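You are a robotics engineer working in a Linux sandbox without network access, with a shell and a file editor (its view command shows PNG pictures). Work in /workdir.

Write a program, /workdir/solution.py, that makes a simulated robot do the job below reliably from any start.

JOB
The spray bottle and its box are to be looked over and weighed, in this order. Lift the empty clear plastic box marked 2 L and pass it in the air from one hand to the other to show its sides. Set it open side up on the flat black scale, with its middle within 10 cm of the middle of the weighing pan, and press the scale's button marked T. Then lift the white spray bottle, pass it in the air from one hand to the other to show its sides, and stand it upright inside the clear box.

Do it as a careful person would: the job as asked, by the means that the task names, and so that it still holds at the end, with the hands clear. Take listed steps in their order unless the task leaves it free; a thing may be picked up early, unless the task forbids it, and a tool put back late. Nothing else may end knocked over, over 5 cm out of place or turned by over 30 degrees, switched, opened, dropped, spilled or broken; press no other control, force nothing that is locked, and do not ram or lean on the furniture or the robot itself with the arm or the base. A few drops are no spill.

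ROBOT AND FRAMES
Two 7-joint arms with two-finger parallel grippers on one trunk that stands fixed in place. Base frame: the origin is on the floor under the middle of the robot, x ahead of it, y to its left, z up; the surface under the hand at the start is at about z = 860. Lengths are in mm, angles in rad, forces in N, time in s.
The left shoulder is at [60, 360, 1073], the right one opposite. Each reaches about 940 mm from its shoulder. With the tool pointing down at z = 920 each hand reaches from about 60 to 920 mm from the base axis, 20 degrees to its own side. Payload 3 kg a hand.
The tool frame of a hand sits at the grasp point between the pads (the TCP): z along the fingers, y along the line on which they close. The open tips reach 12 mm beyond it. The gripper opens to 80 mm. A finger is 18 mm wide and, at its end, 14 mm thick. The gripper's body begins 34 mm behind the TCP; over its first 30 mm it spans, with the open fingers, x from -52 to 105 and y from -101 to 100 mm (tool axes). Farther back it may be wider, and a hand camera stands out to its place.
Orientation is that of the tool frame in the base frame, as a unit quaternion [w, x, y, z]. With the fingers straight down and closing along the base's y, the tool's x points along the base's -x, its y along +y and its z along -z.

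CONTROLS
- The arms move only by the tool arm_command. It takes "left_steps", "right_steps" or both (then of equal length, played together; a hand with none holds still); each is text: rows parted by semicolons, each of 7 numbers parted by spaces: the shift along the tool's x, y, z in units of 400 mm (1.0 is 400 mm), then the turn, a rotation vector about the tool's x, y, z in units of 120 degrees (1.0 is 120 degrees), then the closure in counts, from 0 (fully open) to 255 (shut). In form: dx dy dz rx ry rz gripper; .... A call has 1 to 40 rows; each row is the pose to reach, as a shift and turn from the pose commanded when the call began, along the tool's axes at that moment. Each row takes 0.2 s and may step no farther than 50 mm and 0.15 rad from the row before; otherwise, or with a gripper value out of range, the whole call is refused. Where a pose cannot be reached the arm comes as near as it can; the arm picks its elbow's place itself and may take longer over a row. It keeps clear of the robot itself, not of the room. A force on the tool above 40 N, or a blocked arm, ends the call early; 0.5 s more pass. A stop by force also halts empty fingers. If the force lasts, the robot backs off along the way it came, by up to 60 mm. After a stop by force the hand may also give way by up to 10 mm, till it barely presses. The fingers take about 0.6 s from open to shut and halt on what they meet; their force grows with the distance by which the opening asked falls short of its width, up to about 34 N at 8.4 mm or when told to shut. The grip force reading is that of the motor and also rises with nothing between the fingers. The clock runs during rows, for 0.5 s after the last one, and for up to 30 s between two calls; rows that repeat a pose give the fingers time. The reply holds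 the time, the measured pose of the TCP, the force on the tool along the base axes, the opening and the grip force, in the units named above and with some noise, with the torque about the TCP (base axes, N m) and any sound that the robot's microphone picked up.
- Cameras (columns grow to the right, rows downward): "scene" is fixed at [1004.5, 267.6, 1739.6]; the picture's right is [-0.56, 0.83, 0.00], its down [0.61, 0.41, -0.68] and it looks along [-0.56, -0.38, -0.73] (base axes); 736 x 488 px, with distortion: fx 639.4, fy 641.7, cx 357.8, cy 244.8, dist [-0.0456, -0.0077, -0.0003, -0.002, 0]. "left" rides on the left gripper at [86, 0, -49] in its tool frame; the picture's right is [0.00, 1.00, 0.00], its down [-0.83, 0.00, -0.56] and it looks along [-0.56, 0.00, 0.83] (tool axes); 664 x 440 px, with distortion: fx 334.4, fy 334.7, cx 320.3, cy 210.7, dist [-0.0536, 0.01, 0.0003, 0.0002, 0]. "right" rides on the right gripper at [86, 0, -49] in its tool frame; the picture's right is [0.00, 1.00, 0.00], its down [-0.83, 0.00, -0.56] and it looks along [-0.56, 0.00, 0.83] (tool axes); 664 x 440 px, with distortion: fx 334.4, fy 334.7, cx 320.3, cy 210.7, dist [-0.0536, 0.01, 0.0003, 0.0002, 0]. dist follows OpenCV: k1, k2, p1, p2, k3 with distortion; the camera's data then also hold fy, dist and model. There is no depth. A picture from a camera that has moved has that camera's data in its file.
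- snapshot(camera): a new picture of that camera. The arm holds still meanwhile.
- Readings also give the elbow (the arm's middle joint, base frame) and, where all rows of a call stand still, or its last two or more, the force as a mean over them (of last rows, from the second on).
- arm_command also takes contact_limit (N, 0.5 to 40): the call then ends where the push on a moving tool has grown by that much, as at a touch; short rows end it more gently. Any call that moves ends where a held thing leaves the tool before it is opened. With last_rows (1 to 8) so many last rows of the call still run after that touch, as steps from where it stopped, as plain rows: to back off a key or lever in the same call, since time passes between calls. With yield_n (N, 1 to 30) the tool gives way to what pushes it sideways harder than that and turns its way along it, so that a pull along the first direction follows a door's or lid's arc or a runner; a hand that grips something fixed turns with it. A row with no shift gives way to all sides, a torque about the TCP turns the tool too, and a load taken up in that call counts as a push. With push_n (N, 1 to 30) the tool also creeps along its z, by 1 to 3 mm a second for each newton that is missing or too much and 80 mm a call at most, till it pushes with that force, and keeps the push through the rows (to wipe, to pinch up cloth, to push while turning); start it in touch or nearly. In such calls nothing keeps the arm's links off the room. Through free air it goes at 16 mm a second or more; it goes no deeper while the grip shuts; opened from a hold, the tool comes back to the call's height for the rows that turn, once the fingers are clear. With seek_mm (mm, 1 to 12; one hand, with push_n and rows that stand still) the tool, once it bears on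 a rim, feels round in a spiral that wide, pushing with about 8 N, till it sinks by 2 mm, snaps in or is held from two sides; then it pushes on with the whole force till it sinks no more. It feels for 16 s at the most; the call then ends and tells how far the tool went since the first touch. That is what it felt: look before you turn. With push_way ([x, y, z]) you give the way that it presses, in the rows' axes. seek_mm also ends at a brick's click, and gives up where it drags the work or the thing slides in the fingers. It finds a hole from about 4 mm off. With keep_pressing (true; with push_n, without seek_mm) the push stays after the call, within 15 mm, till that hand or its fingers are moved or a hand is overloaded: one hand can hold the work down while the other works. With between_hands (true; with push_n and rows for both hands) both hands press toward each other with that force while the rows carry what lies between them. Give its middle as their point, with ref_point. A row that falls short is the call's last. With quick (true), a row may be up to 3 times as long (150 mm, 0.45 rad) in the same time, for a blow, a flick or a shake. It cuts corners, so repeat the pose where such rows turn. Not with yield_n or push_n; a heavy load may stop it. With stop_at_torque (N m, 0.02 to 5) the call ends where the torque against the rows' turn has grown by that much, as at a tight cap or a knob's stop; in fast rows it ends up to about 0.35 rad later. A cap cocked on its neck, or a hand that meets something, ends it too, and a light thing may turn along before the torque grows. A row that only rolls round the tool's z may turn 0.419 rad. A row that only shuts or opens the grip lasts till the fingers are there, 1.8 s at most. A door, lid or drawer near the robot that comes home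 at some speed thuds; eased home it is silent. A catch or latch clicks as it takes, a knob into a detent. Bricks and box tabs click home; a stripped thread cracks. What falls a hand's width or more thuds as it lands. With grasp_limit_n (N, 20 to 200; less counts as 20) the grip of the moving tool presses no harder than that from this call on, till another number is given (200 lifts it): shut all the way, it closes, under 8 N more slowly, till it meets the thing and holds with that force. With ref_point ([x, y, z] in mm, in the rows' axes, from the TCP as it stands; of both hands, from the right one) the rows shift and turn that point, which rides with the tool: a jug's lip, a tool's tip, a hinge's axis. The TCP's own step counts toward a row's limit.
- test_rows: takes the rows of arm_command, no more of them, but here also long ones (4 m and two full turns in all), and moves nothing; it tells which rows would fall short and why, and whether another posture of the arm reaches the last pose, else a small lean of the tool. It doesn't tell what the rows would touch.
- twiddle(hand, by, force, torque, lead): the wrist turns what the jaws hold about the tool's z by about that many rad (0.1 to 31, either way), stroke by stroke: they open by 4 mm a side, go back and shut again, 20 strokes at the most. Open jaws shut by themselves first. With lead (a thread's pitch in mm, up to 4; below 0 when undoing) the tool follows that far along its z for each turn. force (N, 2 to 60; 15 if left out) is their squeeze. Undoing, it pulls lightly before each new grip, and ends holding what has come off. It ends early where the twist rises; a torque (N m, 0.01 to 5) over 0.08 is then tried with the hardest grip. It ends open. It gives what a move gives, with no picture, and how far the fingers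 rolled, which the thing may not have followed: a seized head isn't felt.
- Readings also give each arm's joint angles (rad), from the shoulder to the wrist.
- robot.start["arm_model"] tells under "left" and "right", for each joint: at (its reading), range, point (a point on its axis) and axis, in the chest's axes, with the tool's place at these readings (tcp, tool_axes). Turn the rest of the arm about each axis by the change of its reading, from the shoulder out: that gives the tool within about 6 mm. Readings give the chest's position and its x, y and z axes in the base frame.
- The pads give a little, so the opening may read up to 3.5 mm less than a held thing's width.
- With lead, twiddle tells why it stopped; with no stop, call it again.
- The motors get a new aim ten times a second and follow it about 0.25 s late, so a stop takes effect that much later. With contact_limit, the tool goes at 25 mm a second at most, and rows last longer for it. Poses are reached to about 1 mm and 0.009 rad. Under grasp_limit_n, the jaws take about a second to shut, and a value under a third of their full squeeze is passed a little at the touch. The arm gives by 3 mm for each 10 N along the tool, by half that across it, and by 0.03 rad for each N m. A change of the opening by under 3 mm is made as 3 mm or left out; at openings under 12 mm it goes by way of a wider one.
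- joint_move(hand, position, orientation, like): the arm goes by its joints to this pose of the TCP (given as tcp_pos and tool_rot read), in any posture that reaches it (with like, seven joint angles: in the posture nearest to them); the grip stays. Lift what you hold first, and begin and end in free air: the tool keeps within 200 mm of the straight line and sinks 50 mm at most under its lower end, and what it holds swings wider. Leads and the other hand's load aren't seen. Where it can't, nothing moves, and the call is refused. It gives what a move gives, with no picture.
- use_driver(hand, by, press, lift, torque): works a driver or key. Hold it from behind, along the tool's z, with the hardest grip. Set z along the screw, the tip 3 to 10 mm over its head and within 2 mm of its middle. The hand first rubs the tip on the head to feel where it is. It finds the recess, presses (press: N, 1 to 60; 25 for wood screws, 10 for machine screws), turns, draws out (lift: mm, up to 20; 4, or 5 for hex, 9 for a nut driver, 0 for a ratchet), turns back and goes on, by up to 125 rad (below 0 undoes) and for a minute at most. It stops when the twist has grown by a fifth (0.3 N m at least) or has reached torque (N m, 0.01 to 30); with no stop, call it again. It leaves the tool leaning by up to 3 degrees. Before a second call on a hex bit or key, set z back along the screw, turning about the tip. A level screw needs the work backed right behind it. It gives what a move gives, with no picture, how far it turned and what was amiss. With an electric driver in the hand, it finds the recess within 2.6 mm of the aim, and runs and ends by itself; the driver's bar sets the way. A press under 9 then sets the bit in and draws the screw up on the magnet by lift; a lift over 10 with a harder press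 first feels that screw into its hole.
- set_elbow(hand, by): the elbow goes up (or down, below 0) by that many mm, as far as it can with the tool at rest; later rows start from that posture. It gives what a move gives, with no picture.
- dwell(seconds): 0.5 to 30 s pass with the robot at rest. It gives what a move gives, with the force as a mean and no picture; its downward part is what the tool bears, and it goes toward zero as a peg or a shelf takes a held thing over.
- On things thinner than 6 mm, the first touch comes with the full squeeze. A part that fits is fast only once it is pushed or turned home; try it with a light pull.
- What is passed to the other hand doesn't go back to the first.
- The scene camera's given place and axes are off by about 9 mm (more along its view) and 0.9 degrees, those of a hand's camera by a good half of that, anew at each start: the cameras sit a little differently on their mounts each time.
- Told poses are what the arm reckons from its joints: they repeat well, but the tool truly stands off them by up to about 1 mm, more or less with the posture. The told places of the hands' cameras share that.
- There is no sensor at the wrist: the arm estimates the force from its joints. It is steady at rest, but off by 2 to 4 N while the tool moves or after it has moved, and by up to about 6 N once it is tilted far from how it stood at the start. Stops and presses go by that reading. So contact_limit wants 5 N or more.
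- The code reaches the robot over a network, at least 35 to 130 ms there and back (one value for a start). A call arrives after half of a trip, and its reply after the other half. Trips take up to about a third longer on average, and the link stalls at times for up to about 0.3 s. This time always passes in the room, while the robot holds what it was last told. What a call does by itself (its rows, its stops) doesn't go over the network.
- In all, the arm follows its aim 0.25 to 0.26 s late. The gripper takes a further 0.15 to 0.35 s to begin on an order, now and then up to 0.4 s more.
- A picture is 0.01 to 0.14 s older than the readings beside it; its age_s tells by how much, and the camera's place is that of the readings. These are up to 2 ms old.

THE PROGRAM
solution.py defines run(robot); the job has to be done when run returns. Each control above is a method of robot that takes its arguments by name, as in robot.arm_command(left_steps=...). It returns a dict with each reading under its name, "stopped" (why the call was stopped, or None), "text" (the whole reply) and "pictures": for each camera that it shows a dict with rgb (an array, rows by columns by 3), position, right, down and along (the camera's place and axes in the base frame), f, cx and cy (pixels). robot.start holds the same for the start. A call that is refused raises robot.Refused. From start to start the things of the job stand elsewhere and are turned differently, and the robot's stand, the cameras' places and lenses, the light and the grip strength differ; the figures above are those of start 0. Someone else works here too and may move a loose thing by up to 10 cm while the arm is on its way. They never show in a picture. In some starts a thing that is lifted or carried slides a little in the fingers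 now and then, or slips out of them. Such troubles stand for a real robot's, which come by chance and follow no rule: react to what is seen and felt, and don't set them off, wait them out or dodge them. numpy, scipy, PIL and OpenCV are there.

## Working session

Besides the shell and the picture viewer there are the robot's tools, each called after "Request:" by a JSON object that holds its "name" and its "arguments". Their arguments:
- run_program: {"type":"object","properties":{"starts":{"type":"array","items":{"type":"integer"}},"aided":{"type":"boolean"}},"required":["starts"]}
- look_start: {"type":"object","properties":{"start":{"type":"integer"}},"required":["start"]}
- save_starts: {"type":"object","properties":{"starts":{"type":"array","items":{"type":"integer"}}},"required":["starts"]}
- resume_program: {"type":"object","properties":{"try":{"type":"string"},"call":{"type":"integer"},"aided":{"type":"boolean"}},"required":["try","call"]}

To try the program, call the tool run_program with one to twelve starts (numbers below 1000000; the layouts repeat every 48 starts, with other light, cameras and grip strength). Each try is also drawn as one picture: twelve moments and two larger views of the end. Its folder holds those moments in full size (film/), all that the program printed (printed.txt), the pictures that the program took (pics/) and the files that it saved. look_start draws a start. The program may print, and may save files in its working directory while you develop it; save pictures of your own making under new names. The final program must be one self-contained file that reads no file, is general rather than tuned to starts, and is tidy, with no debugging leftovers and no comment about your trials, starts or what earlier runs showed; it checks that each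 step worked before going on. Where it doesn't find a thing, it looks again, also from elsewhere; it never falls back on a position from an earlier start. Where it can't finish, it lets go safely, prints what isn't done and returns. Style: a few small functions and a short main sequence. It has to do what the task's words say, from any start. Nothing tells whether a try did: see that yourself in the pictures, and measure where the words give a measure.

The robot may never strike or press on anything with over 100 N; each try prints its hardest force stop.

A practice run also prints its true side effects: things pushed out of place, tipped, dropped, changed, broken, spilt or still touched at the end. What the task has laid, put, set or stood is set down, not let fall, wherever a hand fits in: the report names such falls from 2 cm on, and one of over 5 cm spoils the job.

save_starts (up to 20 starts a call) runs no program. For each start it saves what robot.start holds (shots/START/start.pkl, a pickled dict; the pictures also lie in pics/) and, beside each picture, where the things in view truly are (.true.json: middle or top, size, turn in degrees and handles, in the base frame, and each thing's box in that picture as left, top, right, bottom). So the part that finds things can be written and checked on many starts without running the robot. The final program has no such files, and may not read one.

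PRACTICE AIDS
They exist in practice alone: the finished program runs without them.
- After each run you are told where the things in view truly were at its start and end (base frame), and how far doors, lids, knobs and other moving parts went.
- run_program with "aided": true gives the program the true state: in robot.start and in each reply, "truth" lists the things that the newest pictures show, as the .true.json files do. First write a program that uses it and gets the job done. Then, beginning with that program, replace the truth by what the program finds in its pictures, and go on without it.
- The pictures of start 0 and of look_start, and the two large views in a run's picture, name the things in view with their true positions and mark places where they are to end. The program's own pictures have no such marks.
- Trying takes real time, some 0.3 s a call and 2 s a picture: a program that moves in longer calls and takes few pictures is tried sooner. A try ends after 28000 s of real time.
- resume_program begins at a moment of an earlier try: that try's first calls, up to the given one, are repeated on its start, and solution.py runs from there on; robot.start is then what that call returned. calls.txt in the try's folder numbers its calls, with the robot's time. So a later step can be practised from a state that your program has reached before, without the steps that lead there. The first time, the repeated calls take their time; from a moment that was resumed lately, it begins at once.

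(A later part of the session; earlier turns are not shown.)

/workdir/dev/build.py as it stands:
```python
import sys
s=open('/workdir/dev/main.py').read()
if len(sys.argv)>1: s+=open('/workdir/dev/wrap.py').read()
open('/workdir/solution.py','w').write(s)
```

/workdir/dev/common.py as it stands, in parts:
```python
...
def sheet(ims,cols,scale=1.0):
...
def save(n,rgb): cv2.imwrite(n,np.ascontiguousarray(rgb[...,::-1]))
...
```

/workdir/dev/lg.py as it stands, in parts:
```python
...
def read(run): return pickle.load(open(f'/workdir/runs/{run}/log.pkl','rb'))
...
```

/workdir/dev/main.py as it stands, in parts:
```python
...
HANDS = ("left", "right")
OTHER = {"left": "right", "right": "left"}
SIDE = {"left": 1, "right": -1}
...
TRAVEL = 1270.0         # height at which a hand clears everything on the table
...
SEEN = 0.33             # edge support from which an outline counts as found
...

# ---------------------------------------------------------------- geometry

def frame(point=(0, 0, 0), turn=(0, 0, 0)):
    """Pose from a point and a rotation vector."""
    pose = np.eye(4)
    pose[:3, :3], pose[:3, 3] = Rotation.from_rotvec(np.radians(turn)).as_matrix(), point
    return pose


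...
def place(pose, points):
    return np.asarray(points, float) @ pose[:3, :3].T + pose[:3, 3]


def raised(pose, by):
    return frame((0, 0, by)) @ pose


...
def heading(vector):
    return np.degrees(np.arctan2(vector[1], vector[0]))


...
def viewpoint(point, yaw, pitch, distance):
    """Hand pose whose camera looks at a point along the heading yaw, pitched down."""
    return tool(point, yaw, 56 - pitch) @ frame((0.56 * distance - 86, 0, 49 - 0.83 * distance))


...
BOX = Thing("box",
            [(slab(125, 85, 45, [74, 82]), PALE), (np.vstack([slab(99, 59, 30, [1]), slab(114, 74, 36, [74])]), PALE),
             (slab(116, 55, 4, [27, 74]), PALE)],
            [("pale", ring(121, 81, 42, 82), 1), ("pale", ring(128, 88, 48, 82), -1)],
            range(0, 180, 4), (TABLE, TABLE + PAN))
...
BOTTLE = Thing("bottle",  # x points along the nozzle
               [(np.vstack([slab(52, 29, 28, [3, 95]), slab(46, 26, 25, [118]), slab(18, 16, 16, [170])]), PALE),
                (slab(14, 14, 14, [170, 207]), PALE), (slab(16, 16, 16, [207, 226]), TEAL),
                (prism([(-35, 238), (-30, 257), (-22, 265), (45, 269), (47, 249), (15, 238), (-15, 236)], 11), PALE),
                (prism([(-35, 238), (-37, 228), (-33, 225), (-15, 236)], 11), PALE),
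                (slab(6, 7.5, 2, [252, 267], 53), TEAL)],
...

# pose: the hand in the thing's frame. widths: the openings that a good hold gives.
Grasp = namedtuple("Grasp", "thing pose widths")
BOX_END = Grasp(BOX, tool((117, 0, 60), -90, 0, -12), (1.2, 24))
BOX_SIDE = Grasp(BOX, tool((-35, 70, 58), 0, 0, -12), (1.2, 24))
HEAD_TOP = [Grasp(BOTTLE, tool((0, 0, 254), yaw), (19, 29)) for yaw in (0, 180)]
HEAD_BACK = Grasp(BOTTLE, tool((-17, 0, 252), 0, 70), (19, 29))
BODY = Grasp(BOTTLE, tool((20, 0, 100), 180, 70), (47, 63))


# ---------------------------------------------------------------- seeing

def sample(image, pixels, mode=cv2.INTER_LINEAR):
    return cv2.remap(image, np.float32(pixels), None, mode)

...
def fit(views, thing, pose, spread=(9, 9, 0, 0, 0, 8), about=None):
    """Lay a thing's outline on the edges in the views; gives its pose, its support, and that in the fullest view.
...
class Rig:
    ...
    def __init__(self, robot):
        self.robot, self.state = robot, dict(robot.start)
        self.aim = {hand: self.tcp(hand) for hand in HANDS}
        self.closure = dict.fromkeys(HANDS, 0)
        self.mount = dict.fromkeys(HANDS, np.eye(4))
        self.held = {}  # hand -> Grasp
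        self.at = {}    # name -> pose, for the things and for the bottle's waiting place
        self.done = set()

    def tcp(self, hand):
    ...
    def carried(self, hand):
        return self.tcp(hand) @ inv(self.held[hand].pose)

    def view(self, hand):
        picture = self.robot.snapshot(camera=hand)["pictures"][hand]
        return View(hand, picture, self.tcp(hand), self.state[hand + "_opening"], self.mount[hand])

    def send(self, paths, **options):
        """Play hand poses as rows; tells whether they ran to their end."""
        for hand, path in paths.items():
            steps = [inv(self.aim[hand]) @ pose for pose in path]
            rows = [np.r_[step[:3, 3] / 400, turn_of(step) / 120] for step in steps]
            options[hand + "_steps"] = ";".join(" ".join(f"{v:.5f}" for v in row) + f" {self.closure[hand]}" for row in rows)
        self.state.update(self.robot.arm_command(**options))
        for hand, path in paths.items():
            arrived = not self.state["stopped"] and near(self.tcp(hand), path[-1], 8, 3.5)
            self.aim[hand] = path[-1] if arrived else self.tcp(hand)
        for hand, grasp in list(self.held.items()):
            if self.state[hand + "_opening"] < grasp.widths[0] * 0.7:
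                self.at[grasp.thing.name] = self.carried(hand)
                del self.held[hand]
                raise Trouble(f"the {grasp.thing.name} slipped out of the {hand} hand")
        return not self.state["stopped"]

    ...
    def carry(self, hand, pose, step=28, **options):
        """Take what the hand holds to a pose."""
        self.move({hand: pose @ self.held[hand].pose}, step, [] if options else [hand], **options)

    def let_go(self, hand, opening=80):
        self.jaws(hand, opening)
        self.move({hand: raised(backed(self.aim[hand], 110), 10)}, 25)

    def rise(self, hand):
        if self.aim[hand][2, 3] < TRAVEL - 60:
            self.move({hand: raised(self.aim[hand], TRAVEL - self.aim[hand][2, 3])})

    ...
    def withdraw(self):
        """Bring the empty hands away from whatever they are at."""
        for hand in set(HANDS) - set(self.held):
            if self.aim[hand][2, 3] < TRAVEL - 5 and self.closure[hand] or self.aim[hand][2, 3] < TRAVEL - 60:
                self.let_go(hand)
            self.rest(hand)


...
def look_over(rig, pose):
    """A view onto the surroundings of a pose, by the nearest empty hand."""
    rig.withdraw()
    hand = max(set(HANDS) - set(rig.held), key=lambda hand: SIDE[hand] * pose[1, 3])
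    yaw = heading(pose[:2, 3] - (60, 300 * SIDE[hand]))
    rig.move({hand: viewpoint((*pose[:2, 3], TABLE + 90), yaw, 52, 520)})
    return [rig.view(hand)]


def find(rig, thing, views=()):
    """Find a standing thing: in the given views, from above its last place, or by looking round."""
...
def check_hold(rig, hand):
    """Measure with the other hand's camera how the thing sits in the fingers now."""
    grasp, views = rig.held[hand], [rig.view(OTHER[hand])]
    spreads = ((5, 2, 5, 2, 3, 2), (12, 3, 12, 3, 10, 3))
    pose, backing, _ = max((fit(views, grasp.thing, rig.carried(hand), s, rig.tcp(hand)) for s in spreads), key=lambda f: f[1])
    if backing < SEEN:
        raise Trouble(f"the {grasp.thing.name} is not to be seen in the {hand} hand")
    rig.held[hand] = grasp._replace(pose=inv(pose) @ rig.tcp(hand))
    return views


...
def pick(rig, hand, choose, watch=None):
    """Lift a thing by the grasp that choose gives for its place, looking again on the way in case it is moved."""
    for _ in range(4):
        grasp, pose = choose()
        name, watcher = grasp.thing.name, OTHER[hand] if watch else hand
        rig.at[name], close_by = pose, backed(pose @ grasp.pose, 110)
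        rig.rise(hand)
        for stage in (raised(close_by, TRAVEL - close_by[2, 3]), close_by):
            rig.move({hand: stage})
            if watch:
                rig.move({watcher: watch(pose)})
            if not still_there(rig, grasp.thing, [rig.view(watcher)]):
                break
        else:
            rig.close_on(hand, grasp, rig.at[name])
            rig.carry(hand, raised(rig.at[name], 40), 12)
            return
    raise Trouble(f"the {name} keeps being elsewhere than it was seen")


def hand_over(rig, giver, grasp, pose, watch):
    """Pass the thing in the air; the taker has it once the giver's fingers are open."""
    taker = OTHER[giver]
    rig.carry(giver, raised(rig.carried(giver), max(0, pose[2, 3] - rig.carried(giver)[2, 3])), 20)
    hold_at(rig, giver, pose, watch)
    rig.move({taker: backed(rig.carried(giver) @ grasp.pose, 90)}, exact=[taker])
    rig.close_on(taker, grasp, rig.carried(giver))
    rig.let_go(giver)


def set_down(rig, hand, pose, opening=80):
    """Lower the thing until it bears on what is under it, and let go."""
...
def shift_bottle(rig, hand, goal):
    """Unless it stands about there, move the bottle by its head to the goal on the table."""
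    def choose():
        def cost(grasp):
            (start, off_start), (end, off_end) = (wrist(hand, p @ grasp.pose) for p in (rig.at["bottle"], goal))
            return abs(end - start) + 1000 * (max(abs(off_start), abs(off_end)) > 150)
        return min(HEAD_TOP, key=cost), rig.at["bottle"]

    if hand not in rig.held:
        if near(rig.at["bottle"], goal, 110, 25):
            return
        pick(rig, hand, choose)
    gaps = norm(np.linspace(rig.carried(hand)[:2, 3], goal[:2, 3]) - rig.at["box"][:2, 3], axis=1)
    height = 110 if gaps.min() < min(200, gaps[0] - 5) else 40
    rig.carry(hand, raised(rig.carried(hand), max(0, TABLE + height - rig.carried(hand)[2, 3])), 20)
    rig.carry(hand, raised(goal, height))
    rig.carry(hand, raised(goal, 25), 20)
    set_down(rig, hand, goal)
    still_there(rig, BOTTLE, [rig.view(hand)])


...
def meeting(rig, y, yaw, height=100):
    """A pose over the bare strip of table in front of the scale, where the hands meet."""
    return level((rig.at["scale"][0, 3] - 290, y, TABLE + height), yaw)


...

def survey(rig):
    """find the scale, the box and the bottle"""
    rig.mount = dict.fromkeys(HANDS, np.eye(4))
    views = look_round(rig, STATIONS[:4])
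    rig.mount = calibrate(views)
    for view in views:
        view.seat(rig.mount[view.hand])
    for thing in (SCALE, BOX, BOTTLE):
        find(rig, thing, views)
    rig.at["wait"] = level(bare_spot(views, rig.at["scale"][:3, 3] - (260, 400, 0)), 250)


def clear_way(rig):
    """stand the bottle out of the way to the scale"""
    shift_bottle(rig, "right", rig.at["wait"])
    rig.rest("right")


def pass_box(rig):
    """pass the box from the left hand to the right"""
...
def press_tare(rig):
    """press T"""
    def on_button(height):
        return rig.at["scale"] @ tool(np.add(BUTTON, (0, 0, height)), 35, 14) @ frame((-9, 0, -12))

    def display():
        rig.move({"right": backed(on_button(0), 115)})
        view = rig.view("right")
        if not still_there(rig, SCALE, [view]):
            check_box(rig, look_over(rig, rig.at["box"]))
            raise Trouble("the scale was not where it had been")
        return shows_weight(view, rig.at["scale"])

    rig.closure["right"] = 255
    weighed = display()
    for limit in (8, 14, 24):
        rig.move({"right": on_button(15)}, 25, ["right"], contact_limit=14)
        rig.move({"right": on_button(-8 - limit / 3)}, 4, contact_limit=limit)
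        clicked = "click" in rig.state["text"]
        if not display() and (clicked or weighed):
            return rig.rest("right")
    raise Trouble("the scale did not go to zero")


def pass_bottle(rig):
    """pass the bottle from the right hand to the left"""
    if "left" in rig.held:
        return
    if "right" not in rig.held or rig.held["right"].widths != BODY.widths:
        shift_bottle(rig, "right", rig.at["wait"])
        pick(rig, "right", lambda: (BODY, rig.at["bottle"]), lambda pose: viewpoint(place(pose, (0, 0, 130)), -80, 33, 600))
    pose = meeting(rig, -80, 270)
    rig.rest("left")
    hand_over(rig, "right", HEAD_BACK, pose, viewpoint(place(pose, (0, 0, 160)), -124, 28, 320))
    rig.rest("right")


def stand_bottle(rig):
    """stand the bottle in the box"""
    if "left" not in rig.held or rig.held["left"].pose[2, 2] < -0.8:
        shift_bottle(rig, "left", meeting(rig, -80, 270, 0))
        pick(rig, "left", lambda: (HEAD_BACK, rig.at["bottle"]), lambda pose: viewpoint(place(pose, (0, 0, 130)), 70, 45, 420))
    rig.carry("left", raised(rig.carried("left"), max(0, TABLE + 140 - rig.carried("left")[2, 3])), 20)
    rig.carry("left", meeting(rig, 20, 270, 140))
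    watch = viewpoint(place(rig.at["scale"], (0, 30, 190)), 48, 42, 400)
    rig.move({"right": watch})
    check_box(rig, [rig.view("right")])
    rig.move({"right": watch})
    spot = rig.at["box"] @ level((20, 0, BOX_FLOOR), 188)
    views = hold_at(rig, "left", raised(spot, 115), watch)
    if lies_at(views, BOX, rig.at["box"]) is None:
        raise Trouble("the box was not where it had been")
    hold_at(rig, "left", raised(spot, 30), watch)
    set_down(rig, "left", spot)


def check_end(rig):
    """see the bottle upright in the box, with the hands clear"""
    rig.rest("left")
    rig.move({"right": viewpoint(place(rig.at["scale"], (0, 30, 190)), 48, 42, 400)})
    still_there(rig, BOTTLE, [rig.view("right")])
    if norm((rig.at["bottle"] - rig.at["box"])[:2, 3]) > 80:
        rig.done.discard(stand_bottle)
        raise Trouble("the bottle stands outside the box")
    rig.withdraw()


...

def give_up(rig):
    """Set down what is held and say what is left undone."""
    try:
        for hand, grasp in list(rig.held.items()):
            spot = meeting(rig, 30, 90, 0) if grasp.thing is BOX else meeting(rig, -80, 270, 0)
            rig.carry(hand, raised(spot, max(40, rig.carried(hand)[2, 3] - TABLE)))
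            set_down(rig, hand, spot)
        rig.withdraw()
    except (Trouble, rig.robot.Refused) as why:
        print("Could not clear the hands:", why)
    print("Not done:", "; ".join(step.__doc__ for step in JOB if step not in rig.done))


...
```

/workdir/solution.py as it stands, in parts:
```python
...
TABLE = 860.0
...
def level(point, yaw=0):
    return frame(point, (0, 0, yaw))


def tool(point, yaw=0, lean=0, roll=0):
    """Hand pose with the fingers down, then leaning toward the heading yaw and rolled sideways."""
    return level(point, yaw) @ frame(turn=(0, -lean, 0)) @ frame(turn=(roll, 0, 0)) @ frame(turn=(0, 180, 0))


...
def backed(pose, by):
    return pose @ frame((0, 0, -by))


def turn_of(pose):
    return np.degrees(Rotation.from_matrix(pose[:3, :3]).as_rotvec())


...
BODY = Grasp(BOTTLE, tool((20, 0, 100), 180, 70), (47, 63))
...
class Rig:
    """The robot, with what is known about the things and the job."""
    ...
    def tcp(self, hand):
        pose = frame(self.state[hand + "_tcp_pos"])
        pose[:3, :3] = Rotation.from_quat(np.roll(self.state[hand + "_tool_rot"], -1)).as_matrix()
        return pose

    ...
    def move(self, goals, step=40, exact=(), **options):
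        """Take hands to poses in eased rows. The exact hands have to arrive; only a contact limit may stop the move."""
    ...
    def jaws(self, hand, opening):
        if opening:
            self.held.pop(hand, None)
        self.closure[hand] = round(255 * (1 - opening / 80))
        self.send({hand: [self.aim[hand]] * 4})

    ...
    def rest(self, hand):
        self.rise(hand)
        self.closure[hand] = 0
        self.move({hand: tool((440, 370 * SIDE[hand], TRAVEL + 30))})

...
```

View /workdir/out/a.png

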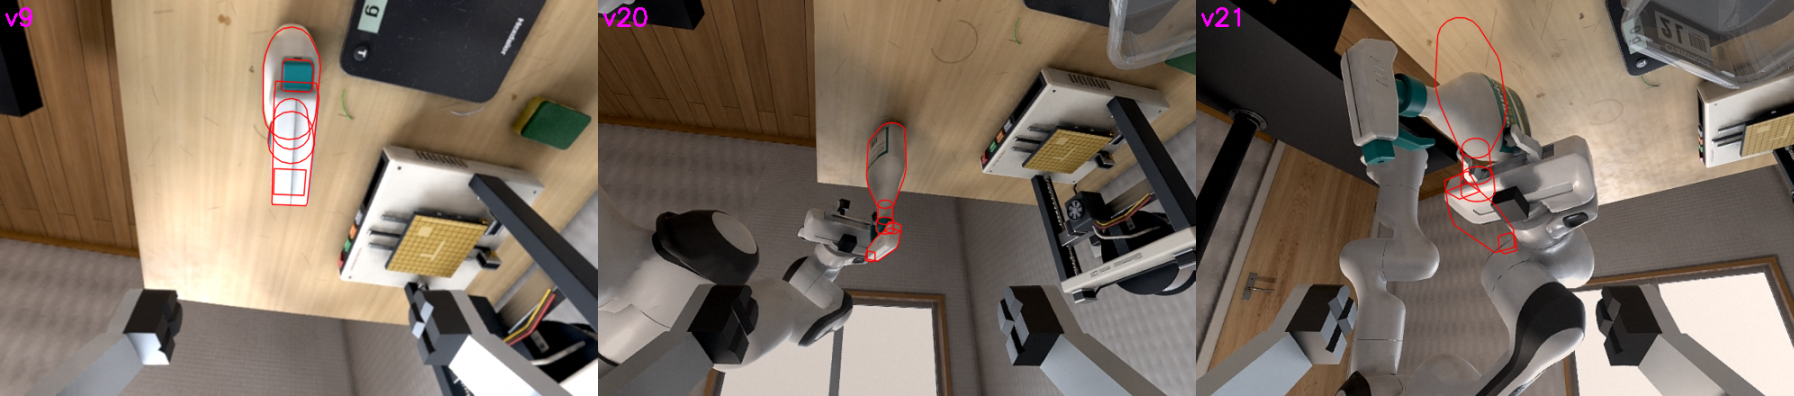

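```bash
cd /workdir
python3 dev/build.py && cat >> solution.py <<'E'


def run(robot):
    rig = Rig(robot)
    pose = level((520, -80, TABLE + 100), 270)
    def tell(tag, hand, goal):
        d = inv(goal) @ rig.tcp(hand)
        print(tag, hand, np.round(d[:3, 3], 1), np.round(turn_of(d), 1), rig.state["stopped"], rig.state[hand + "_contact_force"], np.round(rig.state[hand + "_joint angles"], 1))
    rig.rest("left")
    for lean, x0, tl, tx in ((30, 28, 70, -20), (30, 22, 70, -18), (25, 16, 75, -17), (15, 16, 77, -17), (45, 30, 70, -17)):
        g = pose @ tool((x0, 0, 254), 180, lean)
        t = pose @ tool((tx, 0, 252), 0, tl)
        try:
            rig.move({"right": g}); rig.jaws("right", 24); tell("G%d/%d" % (lean, x0), "right", g)
            rig.jaws("left", 80)
            rig.move({"left": backed(t, 90)}); tell("  pre", "left", backed(t, 90))
            rig.move({"left": t}, 15, contact_limit=14); tell("  T%d/%d" % (tl, tx), "left", t); tell("  ", "right", g)
            print("   ", rig.state["text"][-200:].replace("\n", " | "))
            rig.jaws("left", 24); tell("  shut", "left", t)
            robot.snapshot(camera="scene")
            rig.jaws("right", 80); tell("  open", "right", g)
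            rig.move({"right": backed(g, 100)}); tell("  back", "right", backed(g, 100))
            rig.move({"left": backed(t, 120)})
        except (Trouble, robot.Refused) as why:
            print("X", why)
    print(" " * 3000)
E
```

```text
(no output)
```

Request:
{"name": "run_program", "arguments": {"starts": [54], "aided": true}}

```text
start 54: the program ran to its end; ended at 114 s after 51 calls; force stops 0; side effects: none; picture: runs/013_start54/film.png
truly, at the start (base frame, mm): finished parts box middle [453.0, -48.0, 901.0], turned 91.0 degrees; bench scale pan top [733.0, -150.0, 878.0], turned -90.0 degrees; bench scale tare button middle [629.0, -205.0, 879.0], slid to -0.0 (shut 0.0, open 2.0); spray bottle middle [378.0, -325.0, 995.0], turned -180.0 degrees; tray top [453.0, -48.0, 864.0], turned 91.0 degrees; spray bottle trigger middle [415.0, -325.0, 1085.0], turned to -0.0 degrees (shut 0.0, open 20.0); print head middle [841.0, -451.0, 1080.0], slid to 90.0 (shut 0.0, open 100.0); printer file button middle [702.0, -444.0, 889.0], slid to -0.0 (shut 0.0, open 2.0); printer heat button middle [702.0, -476.0, 889.0], slid to -0.0 (shut 0.0, open 2.0); printer print button middle [702.0, -508.0, 889.0], slid to -0.0 (shut 0.0, open 2.0); printer power switch middle [701.0, -548.0, 888.0], turned to -11.0 degrees (shut -11.0, open 11.0); filament scrap middle [633.0, -278.0, 861.0], turned -60.0 degrees; printer spool middle [908.0, -450.0, 1138.0], turned to -0.0 degrees (shut 0.0, open 360.0); print bed middle [820.0, -450.0, 933.0], slid to 0.0 (shut -32.0, open 32.0); thick printed peg middle [605.0, 105.0, 875.0], turned -90.0 degrees; printed peg middle [620.0, 155.0, 875.0], turned -90.0 degrees
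truly, at the end (base frame, mm): finished parts box middle [453.0, -48.0, 901.0], turned 91.0 degrees; bench scale pan top [733.0, -150.0, 878.0], turned -90.0 degrees; bench scale tare button middle [629.0, -205.0, 879.0], slid to -0.0 (shut 0.0, open 2.0); spray bottle middle [378.0, -325.0, 995.0], turned -180.0 degrees; tray top [453.0, -48.0, 864.0], turned 91.0 degrees; spray bottle trigger middle [415.0, -325.0, 1085.0], turned to -0.0 degrees (shut 0.0, open 20.0); thick printed peg middle [605.0, 105.0, 875.0], turned -90.0 degrees; printed hook middle [631.0, 34.0, 864.0], turned -140.0 degrees; printed peg middle [620.0, 155.0, 875.0], turned -90.0 degrees; printed test cube middle [710.0, 15.0, 870.0], turned -75.0 degrees; printed hook middle [701.0, 121.0, 864.0], turned -65.0 degrees; filament scrap middle [633.0, -278.0, 861.0], turned -60.0 degrees
truly, parts that move: bench scale tare button slides from 0 (shut) to 2 (open) mm: -0 at the start, -0 to -0 on the way, -0 at the end; spray bottle trigger turns from 0 (shut) to 20 (open) degrees: -0 at the start, -0 to -0 on the way, -0 at the end; print head slides from 0 (shut) to 100 (open) mm: 90 at the start, 90 to 90 on the way, 90 at the end; printer file button slides from 0 (shut) to 2 (open) mm: -0 at the start, -0 to -0 on the way, -0 at the end; printer heat button slides from 0 (shut) to 2 (open) mm: -0 at the start, -0 to -0 on the way, -0 at the end; printer print button slides from 0 (shut) to 2 (open) mm: -0 at the start, -0 to -0 on the way, -0 at the end; printer power switch turns from -11 (shut) to 11 (open) degrees: -11 at the start, -11 to -11 on the way, -11 at the end; printer spool turns from 0 (shut) to 360 (open) degrees: -0 at the start, -0 to -0 on the way, -0 at the end
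```

```bash
cd /workdir && cut -c1-260 runs/013_start54/printed.txt; ls runs/013_start54/pics; python3 - <<'E'
import sys,glob; sys.path.insert(0,'/workdir/dev')
import cv2
from common import sheet, save
fs=sorted(glob.glob('/workdir/runs/013_start54/pics/*scene.png'))[-5:]
save('/workdir/out/a.png',sheet([cv2.imread(f)[:330,:450,::-1].copy() for f in fs],3,1.3))
E
```

```text
G30/28 right [0.2 0.4 0.1] [-0.   0.3 -0.1] None [1.9, -0.2, -0.8] [ 0.4 -0.2 -0.   2.1  0.5  1.2 -1.4]
  pre left [-0.3  0.  -0.2] [-0.2  0.2  0.1] None [-2.4, 1.3, -3.2] [ 1.6 -0.5 -1.   2.2  1.   0.7 -1.7]
  T70/-20 left [-0.8  0.  -0.3] [-0.2  0.2  0.1] None [-2.8, 1.2, -1.0] [ 1.9 -0.2 -1.2  2.1  1.2  0.7 -1.8]
   right [0.2 0.3 0.1] [-0.   0.3 -0.1] None [0.7, 0.2, -0.8] [ 0.4 -0.2 -0.   2.1  0.5  1.2 -1.4]
    _elbow: [65.0, -358.9, 1400.1] | left joints allow a turn about the tool's z of: [3.316, -3.84] | chest position: [0.2, -0.0, 1073.0] | chest axes: [[1.0, 0.0, -0.0001], [0.0, 1.0, 0.0], [0.0001, 0.0, 1.0]]
  shut left [-0.8 -0.1 -0.4] [-0.2  0.2  0.1] None [-2.7, 1.3, -1.1] [ 1.9 -0.2 -1.2  2.1  1.2  0.7 -1.8]
  open right [0.2 0.4 0.1] [-0.   0.3 -0.1] None [0.5, 0.4, -0.7] [ 0.4 -0.2 -0.   2.1  0.5  1.2 -1.4]
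  back right [ 0.4  0.1 -0.1] [-0.   0.3 -0. ] None [1.7, 1.4, -1.7] [ 0.3 -0.3 -0.1  1.9  0.5  1.4 -1.4]
G30/22 right [-0.1  0.4  0.5] [-0.1  0.3 -0.1] None [1.2, -0.6, 1.2] [ 0.4 -0.2 -0.   2.1  0.5  1.2 -1.4]
  pre left [-0.6 -0.2  0.1] [-0.2  0.2  0.1] None [-2.0, 1.3, -2.1] [ 1.6 -0.5 -1.   2.2  1.   0.7 -1.7]
  T70/-18 left [-0.6  0.   0.6] [-0.2  0.2  0.1] None [-2.0, 1.9, -2.3] [ 1.9 -0.2 -1.2  2.1  1.3  0.7 -1.8]
   right [-0.1  0.2  0.6] [-0.1  0.3 -0.1] None [1.7, -0.3, 1.3] [ 0.4 -0.2 -0.   2.1  0.5  1.2 -1.4]
    _elbow: [66.0, -358.0, 1400.1] | left joints allow a turn about the tool's z of: [3.316, -3.84] | chest position: [0.3, -0.0, 1073.0] | chest axes: [[1.0, 0.0, -0.0001], [0.0, 1.0, 0.0], [0.0001, 0.0, 1.0]]
  shut left [-0.9 -0.2  0.1] [-0.2  0.2  0.1] None [-1.9, 0.8, -2.0] [ 1.9 -0.2 -1.2  2.1  1.2  0.7 -1.8]
  open right [-0.1  0.4  0.5] [-0.1  0.3 -0.1] None [1.6, -0.3, 1.3] [ 0.4 -0.2 -0.   2.1  0.5  1.2 -1.4]
  back right [-0.3  0.8 -0.1] [-0.1  0.3 -0.1] None [0.8, 0.3, -1.3] [ 0.3 -0.3 -0.1  1.9  0.5  1.4 -1.4]
G25/16 right [0.6 0.4 0.2] [-0.1 -0.1  0. ] None [1.0, 0.1, 0.6] [ 0.4 -0.2  0.   2.   0.4  1.2 -1.3]
  pre left [-0.2  0.1 -0.1] [-0.1  0.2  0. ] None [-2.2, 2.4, -2.2] [ 1.7 -0.5 -1.1  2.2  1.1  0.7 -1.8]
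  T75/-17 left [0.1 0.3 0. ] [-0.   0.3 -0. ] None [-2.0, 0.5, -3.1] [ 2.  -0.3 -1.3  2.1  1.3  0.7 -1.9]
   right [0.2 0.2 0.2] [-0.1 -0.1  0. ] None [0.0, 1.0, -0.4] [ 0.4 -0.2  0.   2.   0.4  1.2 -1.3]
    _elbow: [72.1, -353.1, 1399.0] | left joints allow a turn about the tool's z of: [3.316, -4.014] | chest position: [0.1, 0.1, 1073.0] | chest axes: [[1.0, 0.0, 0.0], [0.0, 1.0, -0.0001], [0.0, 0.0001, 1.0]]
  shut left [0.  0.4 0.3] [-0.1  0.2  0. ] None [-2.3, 1.5, -2.3] [ 2.  -0.3 -1.3  2.1  1.3  0.7 -1.9]
  open right [0.3 0.2 0.2] [-0.1 -0.1  0. ] None [0.1, 0.9, -0.6] [ 0.4 -0.2  0.   2.   0.4  1.2 -1.3]
  back right [-0.   0.2 -0.2] [-0.  -0.2 -0. ] None [0.9, 1.2, -1.8] [ 0.3 -0.2 -0.   1.8  0.4  1.4 -1.3]
G15/16 right [0.1 0.6 0.2] [ 0.2 -0.1 -0. ] None [1.2, -1.2, 0.8] [ 0.4 -0.2  0.1  1.9  0.3  1.3 -1.2]
  pre left [-0.5  0.5  0.6] [0.1 0.2 0.1] None [-3.1, 1.1, -2.2] [ 1.7 -0.5 -1.1  2.2  1.1  0.7 -1.8]
  T77/-17 left [-0.2 -0.  -0.1] [0.1 0.2 0.1] None [-2.8, 2.2, -2.9] [ 2.  -0.4 -1.3  2.1  1.3  0.7 -1.9]
   right [0.3 0.6 0.3] [ 0.2 -0.1 -0. ] None [1.7, -0.6, 0.7] [ 0.4 -0.2  0.1  1.9  0.3  1.3 -1.2]
    _elbow: [81.0, -345.9, 1398.9] | left joints allow a turn about the tool's z of: [3.316, -4.014] | chest position: [0.1, 0.1, 1073.0] | chest axes: [[1.0, 0.0, 0.0], [0.0, 1.0, -0.0001], [0.0, 0.0001, 1.0]]
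  shut left [-0.2 -0.  -0.1] [0.1 0.2 0.1] None [-2.8, 2.0, -2.9] [ 2.  -0.4 -1.3  2.1  1.3  0.7 -1.9]
  open right [0.3 0.6 0.3] [ 0.2 -0.1 -0. ] None [1.5, -0.8, 0.7] [ 0.4 -0.2  0.1  1.9  0.3  1.3 -1.2]
  back right [0.7 0.4 0.1] [ 0.2 -0.1 -0. ] None [1.2, -0.3, -1.7] [ 0.3 -0.2  0.   1.7  0.2  1.5 -1.2]
G45/30 right [-0.1  0.5  0.2] [ 0.1  0.1 -0.1] None [1.1, 1.1, 1.0] [ 0.4 -0.3 -0.1  2.2  0.8  1.1 -1.6]
  pre left [-0.5  0.4  0.3] [ 0.2 -0.1  0.3] None [-2.8, 1.7, -3.2] [ 1.6 -0.5 -1.   2.2  1.   0.8 -1.7]
  T70/-17 left [-0.7 -0.3 -0.1] [ 0.2 -0.1  0.3] None [-0.7, 1.9, -3.2] [ 1.9 -0.2 -1.2  2.1  1.3  0.7 -1.8]
   right [0.1 0.4 0.1] [ 0.1  0.1 -0.1] None [1.2, 1.5, 0.1] [ 0.4 -0.3 -0.1  2.2  0.8  1.1 -1.6]
    _elbow: [56.9, -368.9, 1399.0] | left joints allow a turn about the tool's z of: [3.316, -3.84] | chest position: [0.1, -0.0, 1073.0] | chest axes: [[1.0, 0.0, 0.0], [0.0, 1.0, -0.0001], [0.0, 0.0001, 1.0]]
  shut left [-1.   0.2  0.3] [ 0.2 -0.1  0.3] None [-2.0, 1.5, -2.6] [ 1.9 -0.2 -1.2  2.1  1.3  0.7 -1.8]
  open right [-0.   0.4  0.1] [ 0.1  0.1 -0.1] None [1.4, 1.4, 0.1] [ 0.4 -0.3 -0.1  2.2  0.8  1.1 -1.6]
  back right [-0.4  0.4 -0.6] [ 0.1  0.1 -0.1] None [0.5, 1.0, -1.4] [ 0.3 -0.3 -0.2  2.   0.7  1.4 -1.6]
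                                                                                                                                                                                                                                                                    
000_left.json
000_left.png
000_right.json
000_right.png
000_scene.json
000_scene.png
011_scene.json
011_scene.png
024_scene.json
024_scene.png
037_scene.json
037_scene.png
050_scene.json
050_scene.png
063_scene.json
063_scene.png
```

View /workdir/out/a.png

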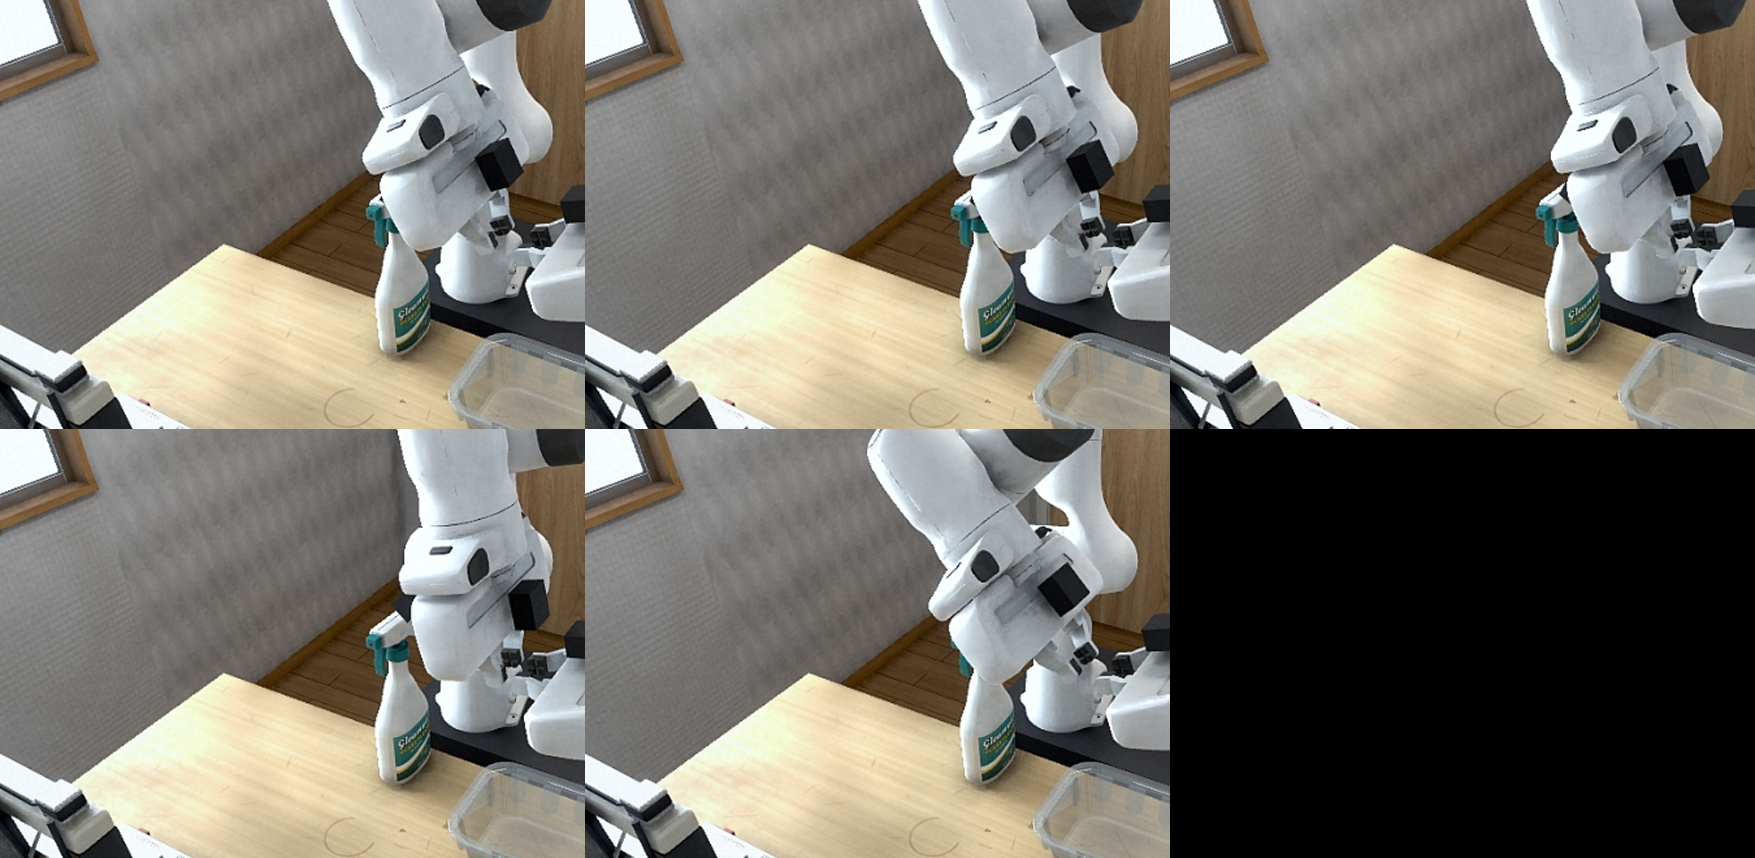

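```bash
cd /workdir && cp dev/main.py dev/main_v1.py && python3 - <<'E'
s=open('dev/main.py').read()
def rep(a,b,n=1):
    global s
    assert s.count(a)==n,(a,s.count(a))
    s=s.replace(a,b)
def cut(a,b,new):
    global s
    i=s.index(a); j=s.index(b,i); s=s[:i]+new+s[j:]
cut('# pose: the hand in the thing','# ------------------------------------------','''# pose: the hand in the thing's frame. widths: the openings that a good hold gives.
# play: how far the thing may shift along and turn about the hand's axes while it is held.
Grasp = namedtuple("Grasp", "name thing pose widths play")
WALL, HEAD = ((1.2, 24), (5, 2, 5, 2, 3, 2)), ((19, 29), (4, 0.7, 4, 0.3, 3, 0.3))
BOX_END = Grasp("end", BOX, tool((117, 0, 60), -90, 0, -12), *WALL)
BOX_SIDE = Grasp("side", BOX, tool((-35, 70, 58), 0, 0, -12), *WALL)
# The bottle hangs steadily only from its head, so both hands share that when it is passed.
HEAD_TOP = [Grasp("top", BOTTLE, tool((0, 0, 254), yaw), *HEAD) for yaw in (0, 180)]
HEAD_FRONT = Grasp("front", BOTTLE, tool((20, 0, 254), 180, 25), *HEAD)
HEAD_BACK = Grasp("back", BOTTLE, tool((-17, 0, 252), 0, 70), *HEAD)


''')
rep('''        self.done = set()
''','''        self.lost = []  # things that slipped out and have to be looked for
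        self.done = set()
''')
rep('''    def view(self, hand):
''','''    def holds(self, hand, grasp):
        return hand in self.held and self.held[hand].name == grasp.name

    def view(self, hand):
''')
rep('''                del self.held[hand]
''','''                self.lost.append(self.held.pop(hand).thing)
''')
rep('''    def let_go(self''','''    def lift(self, hand, height):
        """Raise what the hand holds to at least this height over the table."""
        self.carry(hand, raised(self.carried(hand), max(0, TABLE + height - self.carried(hand)[2, 3])), 20)

    def let_go(self''')
cut('''        for hand in set(HANDS) - set(self.held):
            if self.aim''','# ------------------------------------------','''        hands = [hand for hand in HANDS if hand not in self.held]
        for hand in hands:
            if self.aim[hand][2, 3] < TRAVEL - 5:
                self.let_go(hand)
        for hand in hands:
            self.rest(hand)


''')
cut('''    yaw = heading(pose[:2, 3] - (60, 300''','    return [rig.view(hand)]','''    way = pose[:2, 3] - (60, 300 * SIDE[hand])
    lean = heading((420, norm(way) - 350)) - 34
    rig.move({hand: level((60, 300 * SIDE[hand], 0), heading(way)) @ tool((430, 0, 1320), 0, lean)})
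''')
cut('''    spreads = ((5, 2, 5''','    if backing < SEEN:','''    for slack in (1, (3, 1, 3, 1, 4, 1)):
        pose, backing, _ = fit(views, grasp.thing, rig.carried(hand), np.multiply(grasp.play, slack), rig.tcp(hand))
        if backing > SEEN + 0.1:
            break
''')
rep('''        name, watcher = grasp.thing.name, OTHER[hand] if watch else hand
        rig.at[name], close_by = pose, backed(pose @ grasp.pose, 110)
        rig.rise(hand)
        for stage in (raised(close_by, TRAVEL - close_by[2, 3]), close_by):
''','''        name, watcher = grasp.thing.name, OTHER[hand] if watch else hand
        rig.at[name], close_by = pose, backed(pose @ grasp.pose, 120)
        rig.rise(hand)
        for stage in (raised(close_by, TRAVEL - close_by[2, 3]), close_by, backed(close_by, -65)):
''')
rep('''    rig.carry(giver, raised(rig.carried(giver), max(0, pose[2, 3] - rig.carried(giver)[2, 3])), 20)
''','''    rig.lift(giver, pose[2, 3] - TABLE)
''')
rep('''    rig.carry(hand, raised(rig.carried(hand), max(0, TABLE + height - rig.carried(hand)[2, 3])), 20)
''','''    rig.lift(hand, height)
''')
rep('''    rig.carry("left", raised(rig.carried("left"), max(0, TABLE + 140 - rig.carried("left")[2, 3])), 20)
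''','''    rig.lift("left", 140)
''')
rep('''        rig.move({"right": on_button(15)}, 25, ["right"], contact_limit=14)
        rig.move({"right": on_button(-8 - limit / 3)}, 4, contact_limit=limit)
''','''        rig.move({"right": on_button(8)}, 25, ["right"], contact_limit=14)
        rig.move({"right": on_button(-3 - limit / 3)}, 2, contact_limit=limit)
''')
cut('''    if "right" not in rig.held or rig.held["right"].widths''','    rig.rest("right")\n\n\ndef stand','''    if not rig.holds("right", HEAD_FRONT):
        shift_bottle(rig, "right", rig.at["wait"])
        pick(rig, "right", lambda: (HEAD_FRONT, rig.at["bottle"]))
    pose = meeting(rig, -80, 270)
    hand_over(rig, "right", HEAD_BACK, pose, viewpoint(place(pose, (0, 0, 160)), -45, 30, 370))
''')
rep('''    if "left" not in rig.held or rig.held["left"].pose[2, 2] < -0.8:
''','''    if "left" not in rig.held and bottle_in_box(rig):
        return
    if not rig.holds("left", HEAD_BACK):
''')
rep('''    if norm((rig.at["bottle"] - rig.at["box"])[:2, 3]) > 80:
''','''    if not bottle_in_box(rig):
''')
rep('''def survey(rig):''','''def bottle_in_box(rig):
    return norm((rig.at["bottle"] - rig.at["box"])[:2, 3]) < 80


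def survey(rig):''')
rep('''            set_down(rig, hand, spot)
        rig.withdraw()''','''            rig.carry(hand, raised(spot, -12), 6, contact_limit=8)
            rig.let_go(hand)
        rig.withdraw()''')
rep('''                rig.withdraw()
            step(rig)''','''                recover(rig)
            step(rig)''')
rep('''def give_up(rig):''','''def recover(rig):
    """Clear the empty hands and find again what has slipped out."""
    rig.withdraw()
    while rig.lost:
        find(rig, rig.lost[-1])
        rig.lost.pop()


def give_up(rig):''')
open('dev/main.py','w').write(s)
E
python3 dev/build.py dev && python3 -c "import solution"
cat > dev/t11.py <<'E'
# hold fits of the bottle over the box with different play
import sys; sys.path.insert(0,'/workdir/dev')
import numpy as np, main as m, lg
np.set_printoptions(suppress=True,precision=1,linewidth=200)
for s in (63,90,95,74,54):
    L=lg.read(f'012_start{s}')
    for n,e in enumerate(L):
        f=[f for f in e['fits'] if f[0]=='bottle' and f[5]]
        if e['step']!='stand_bottle' or not f: continue
        tcp=f[0][5][1]; v=lg.view(e); start=tcp@m.inv(m.HEAD_BACK.pose); t=e['truth']['spray bottle']
        out=[]
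        for play in ((5,2,5,2,3,2),m.HEAD[1],np.multiply(m.HEAD[1],(3,1,3,1,4,1))):
            T,q,_=m.fit([v],m.BOTTLE,start,play,tcp); out+=[m.place(T,(3.5,0,135))-t['centre'],'%.2f'%q]
        print(s,n,*out)
E
python3 dev/t11.py
```

```text
63 25 [ 1.4 -0.2  1.1] 0.68 [ 1.3 -0.4  0.9] 0.68 [ 1.2 -0.3  0.9] 0.68
63 26 [2.6 0.3 0.7] 0.67 [ 1.9 -0.7  0.9] 0.67 [ 2.  -0.4  0.7] 0.67
63 27 [ 4.8  0.  -0.5] 0.71 [ 2.8 -1.   0.7] 0.69 [ 2.7 -0.9  0.8] 0.70
90 27 [-0.1 -2.4  1.3] 0.68 [ 0.4 -1.8  0.9] 0.68 [ 0.4 -1.8  1. ] 0.68
90 28 [ 2.  -0.8 -0.2] 0.72 [ 1.7 -1.  -0.3] 0.71 [ 1.5 -1.  -0.2] 0.71
95 28 [ 0.7 -0.   0.5] 0.72 [0.9 0.  0.4] 0.71 [0.8 0.2 0.5] 0.71
95 29 [0.4 0.1 1.1] 0.66 [0.3 0.2 0.9] 0.66 [0.5 0.2 0.8] 0.65
74 23 [-2.  -5.3  0.7] 0.59 [ 0.2 -2.2  0.4] 0.57 [ 0.4 -2.1  0.3] 0.57
74 24 [-4.4 -8.5 -0.2] 0.61 [ 0.7 -1.6 -0.6] 0.61 [ 0.7 -1.6 -0.5] 0.61
74 25 [ 0.1 -2.5  0.3] 0.65 [ 0.2 -2.3  0.2] 0.65 [ 0.2 -2.4  0.2] 0.65
74 26 [ 3.9 -1.5 -1.1] 0.67 [ 2.  -2.4 -0. ] 0.66 [ 2.5 -2.3 -0.6] 0.66
54 23 [ 1.3 -1.1  1.3] 0.72 [ 1.5 -0.7  1.4] 0.71 [ 2.3 -0.9  1. ] 0.72
54 24 [ 2.4 -1.6  0.3] 0.71 [ 2.4 -1.6  0.1] 0.71 [ 2.4 -1.6  0.1] 0.71
```

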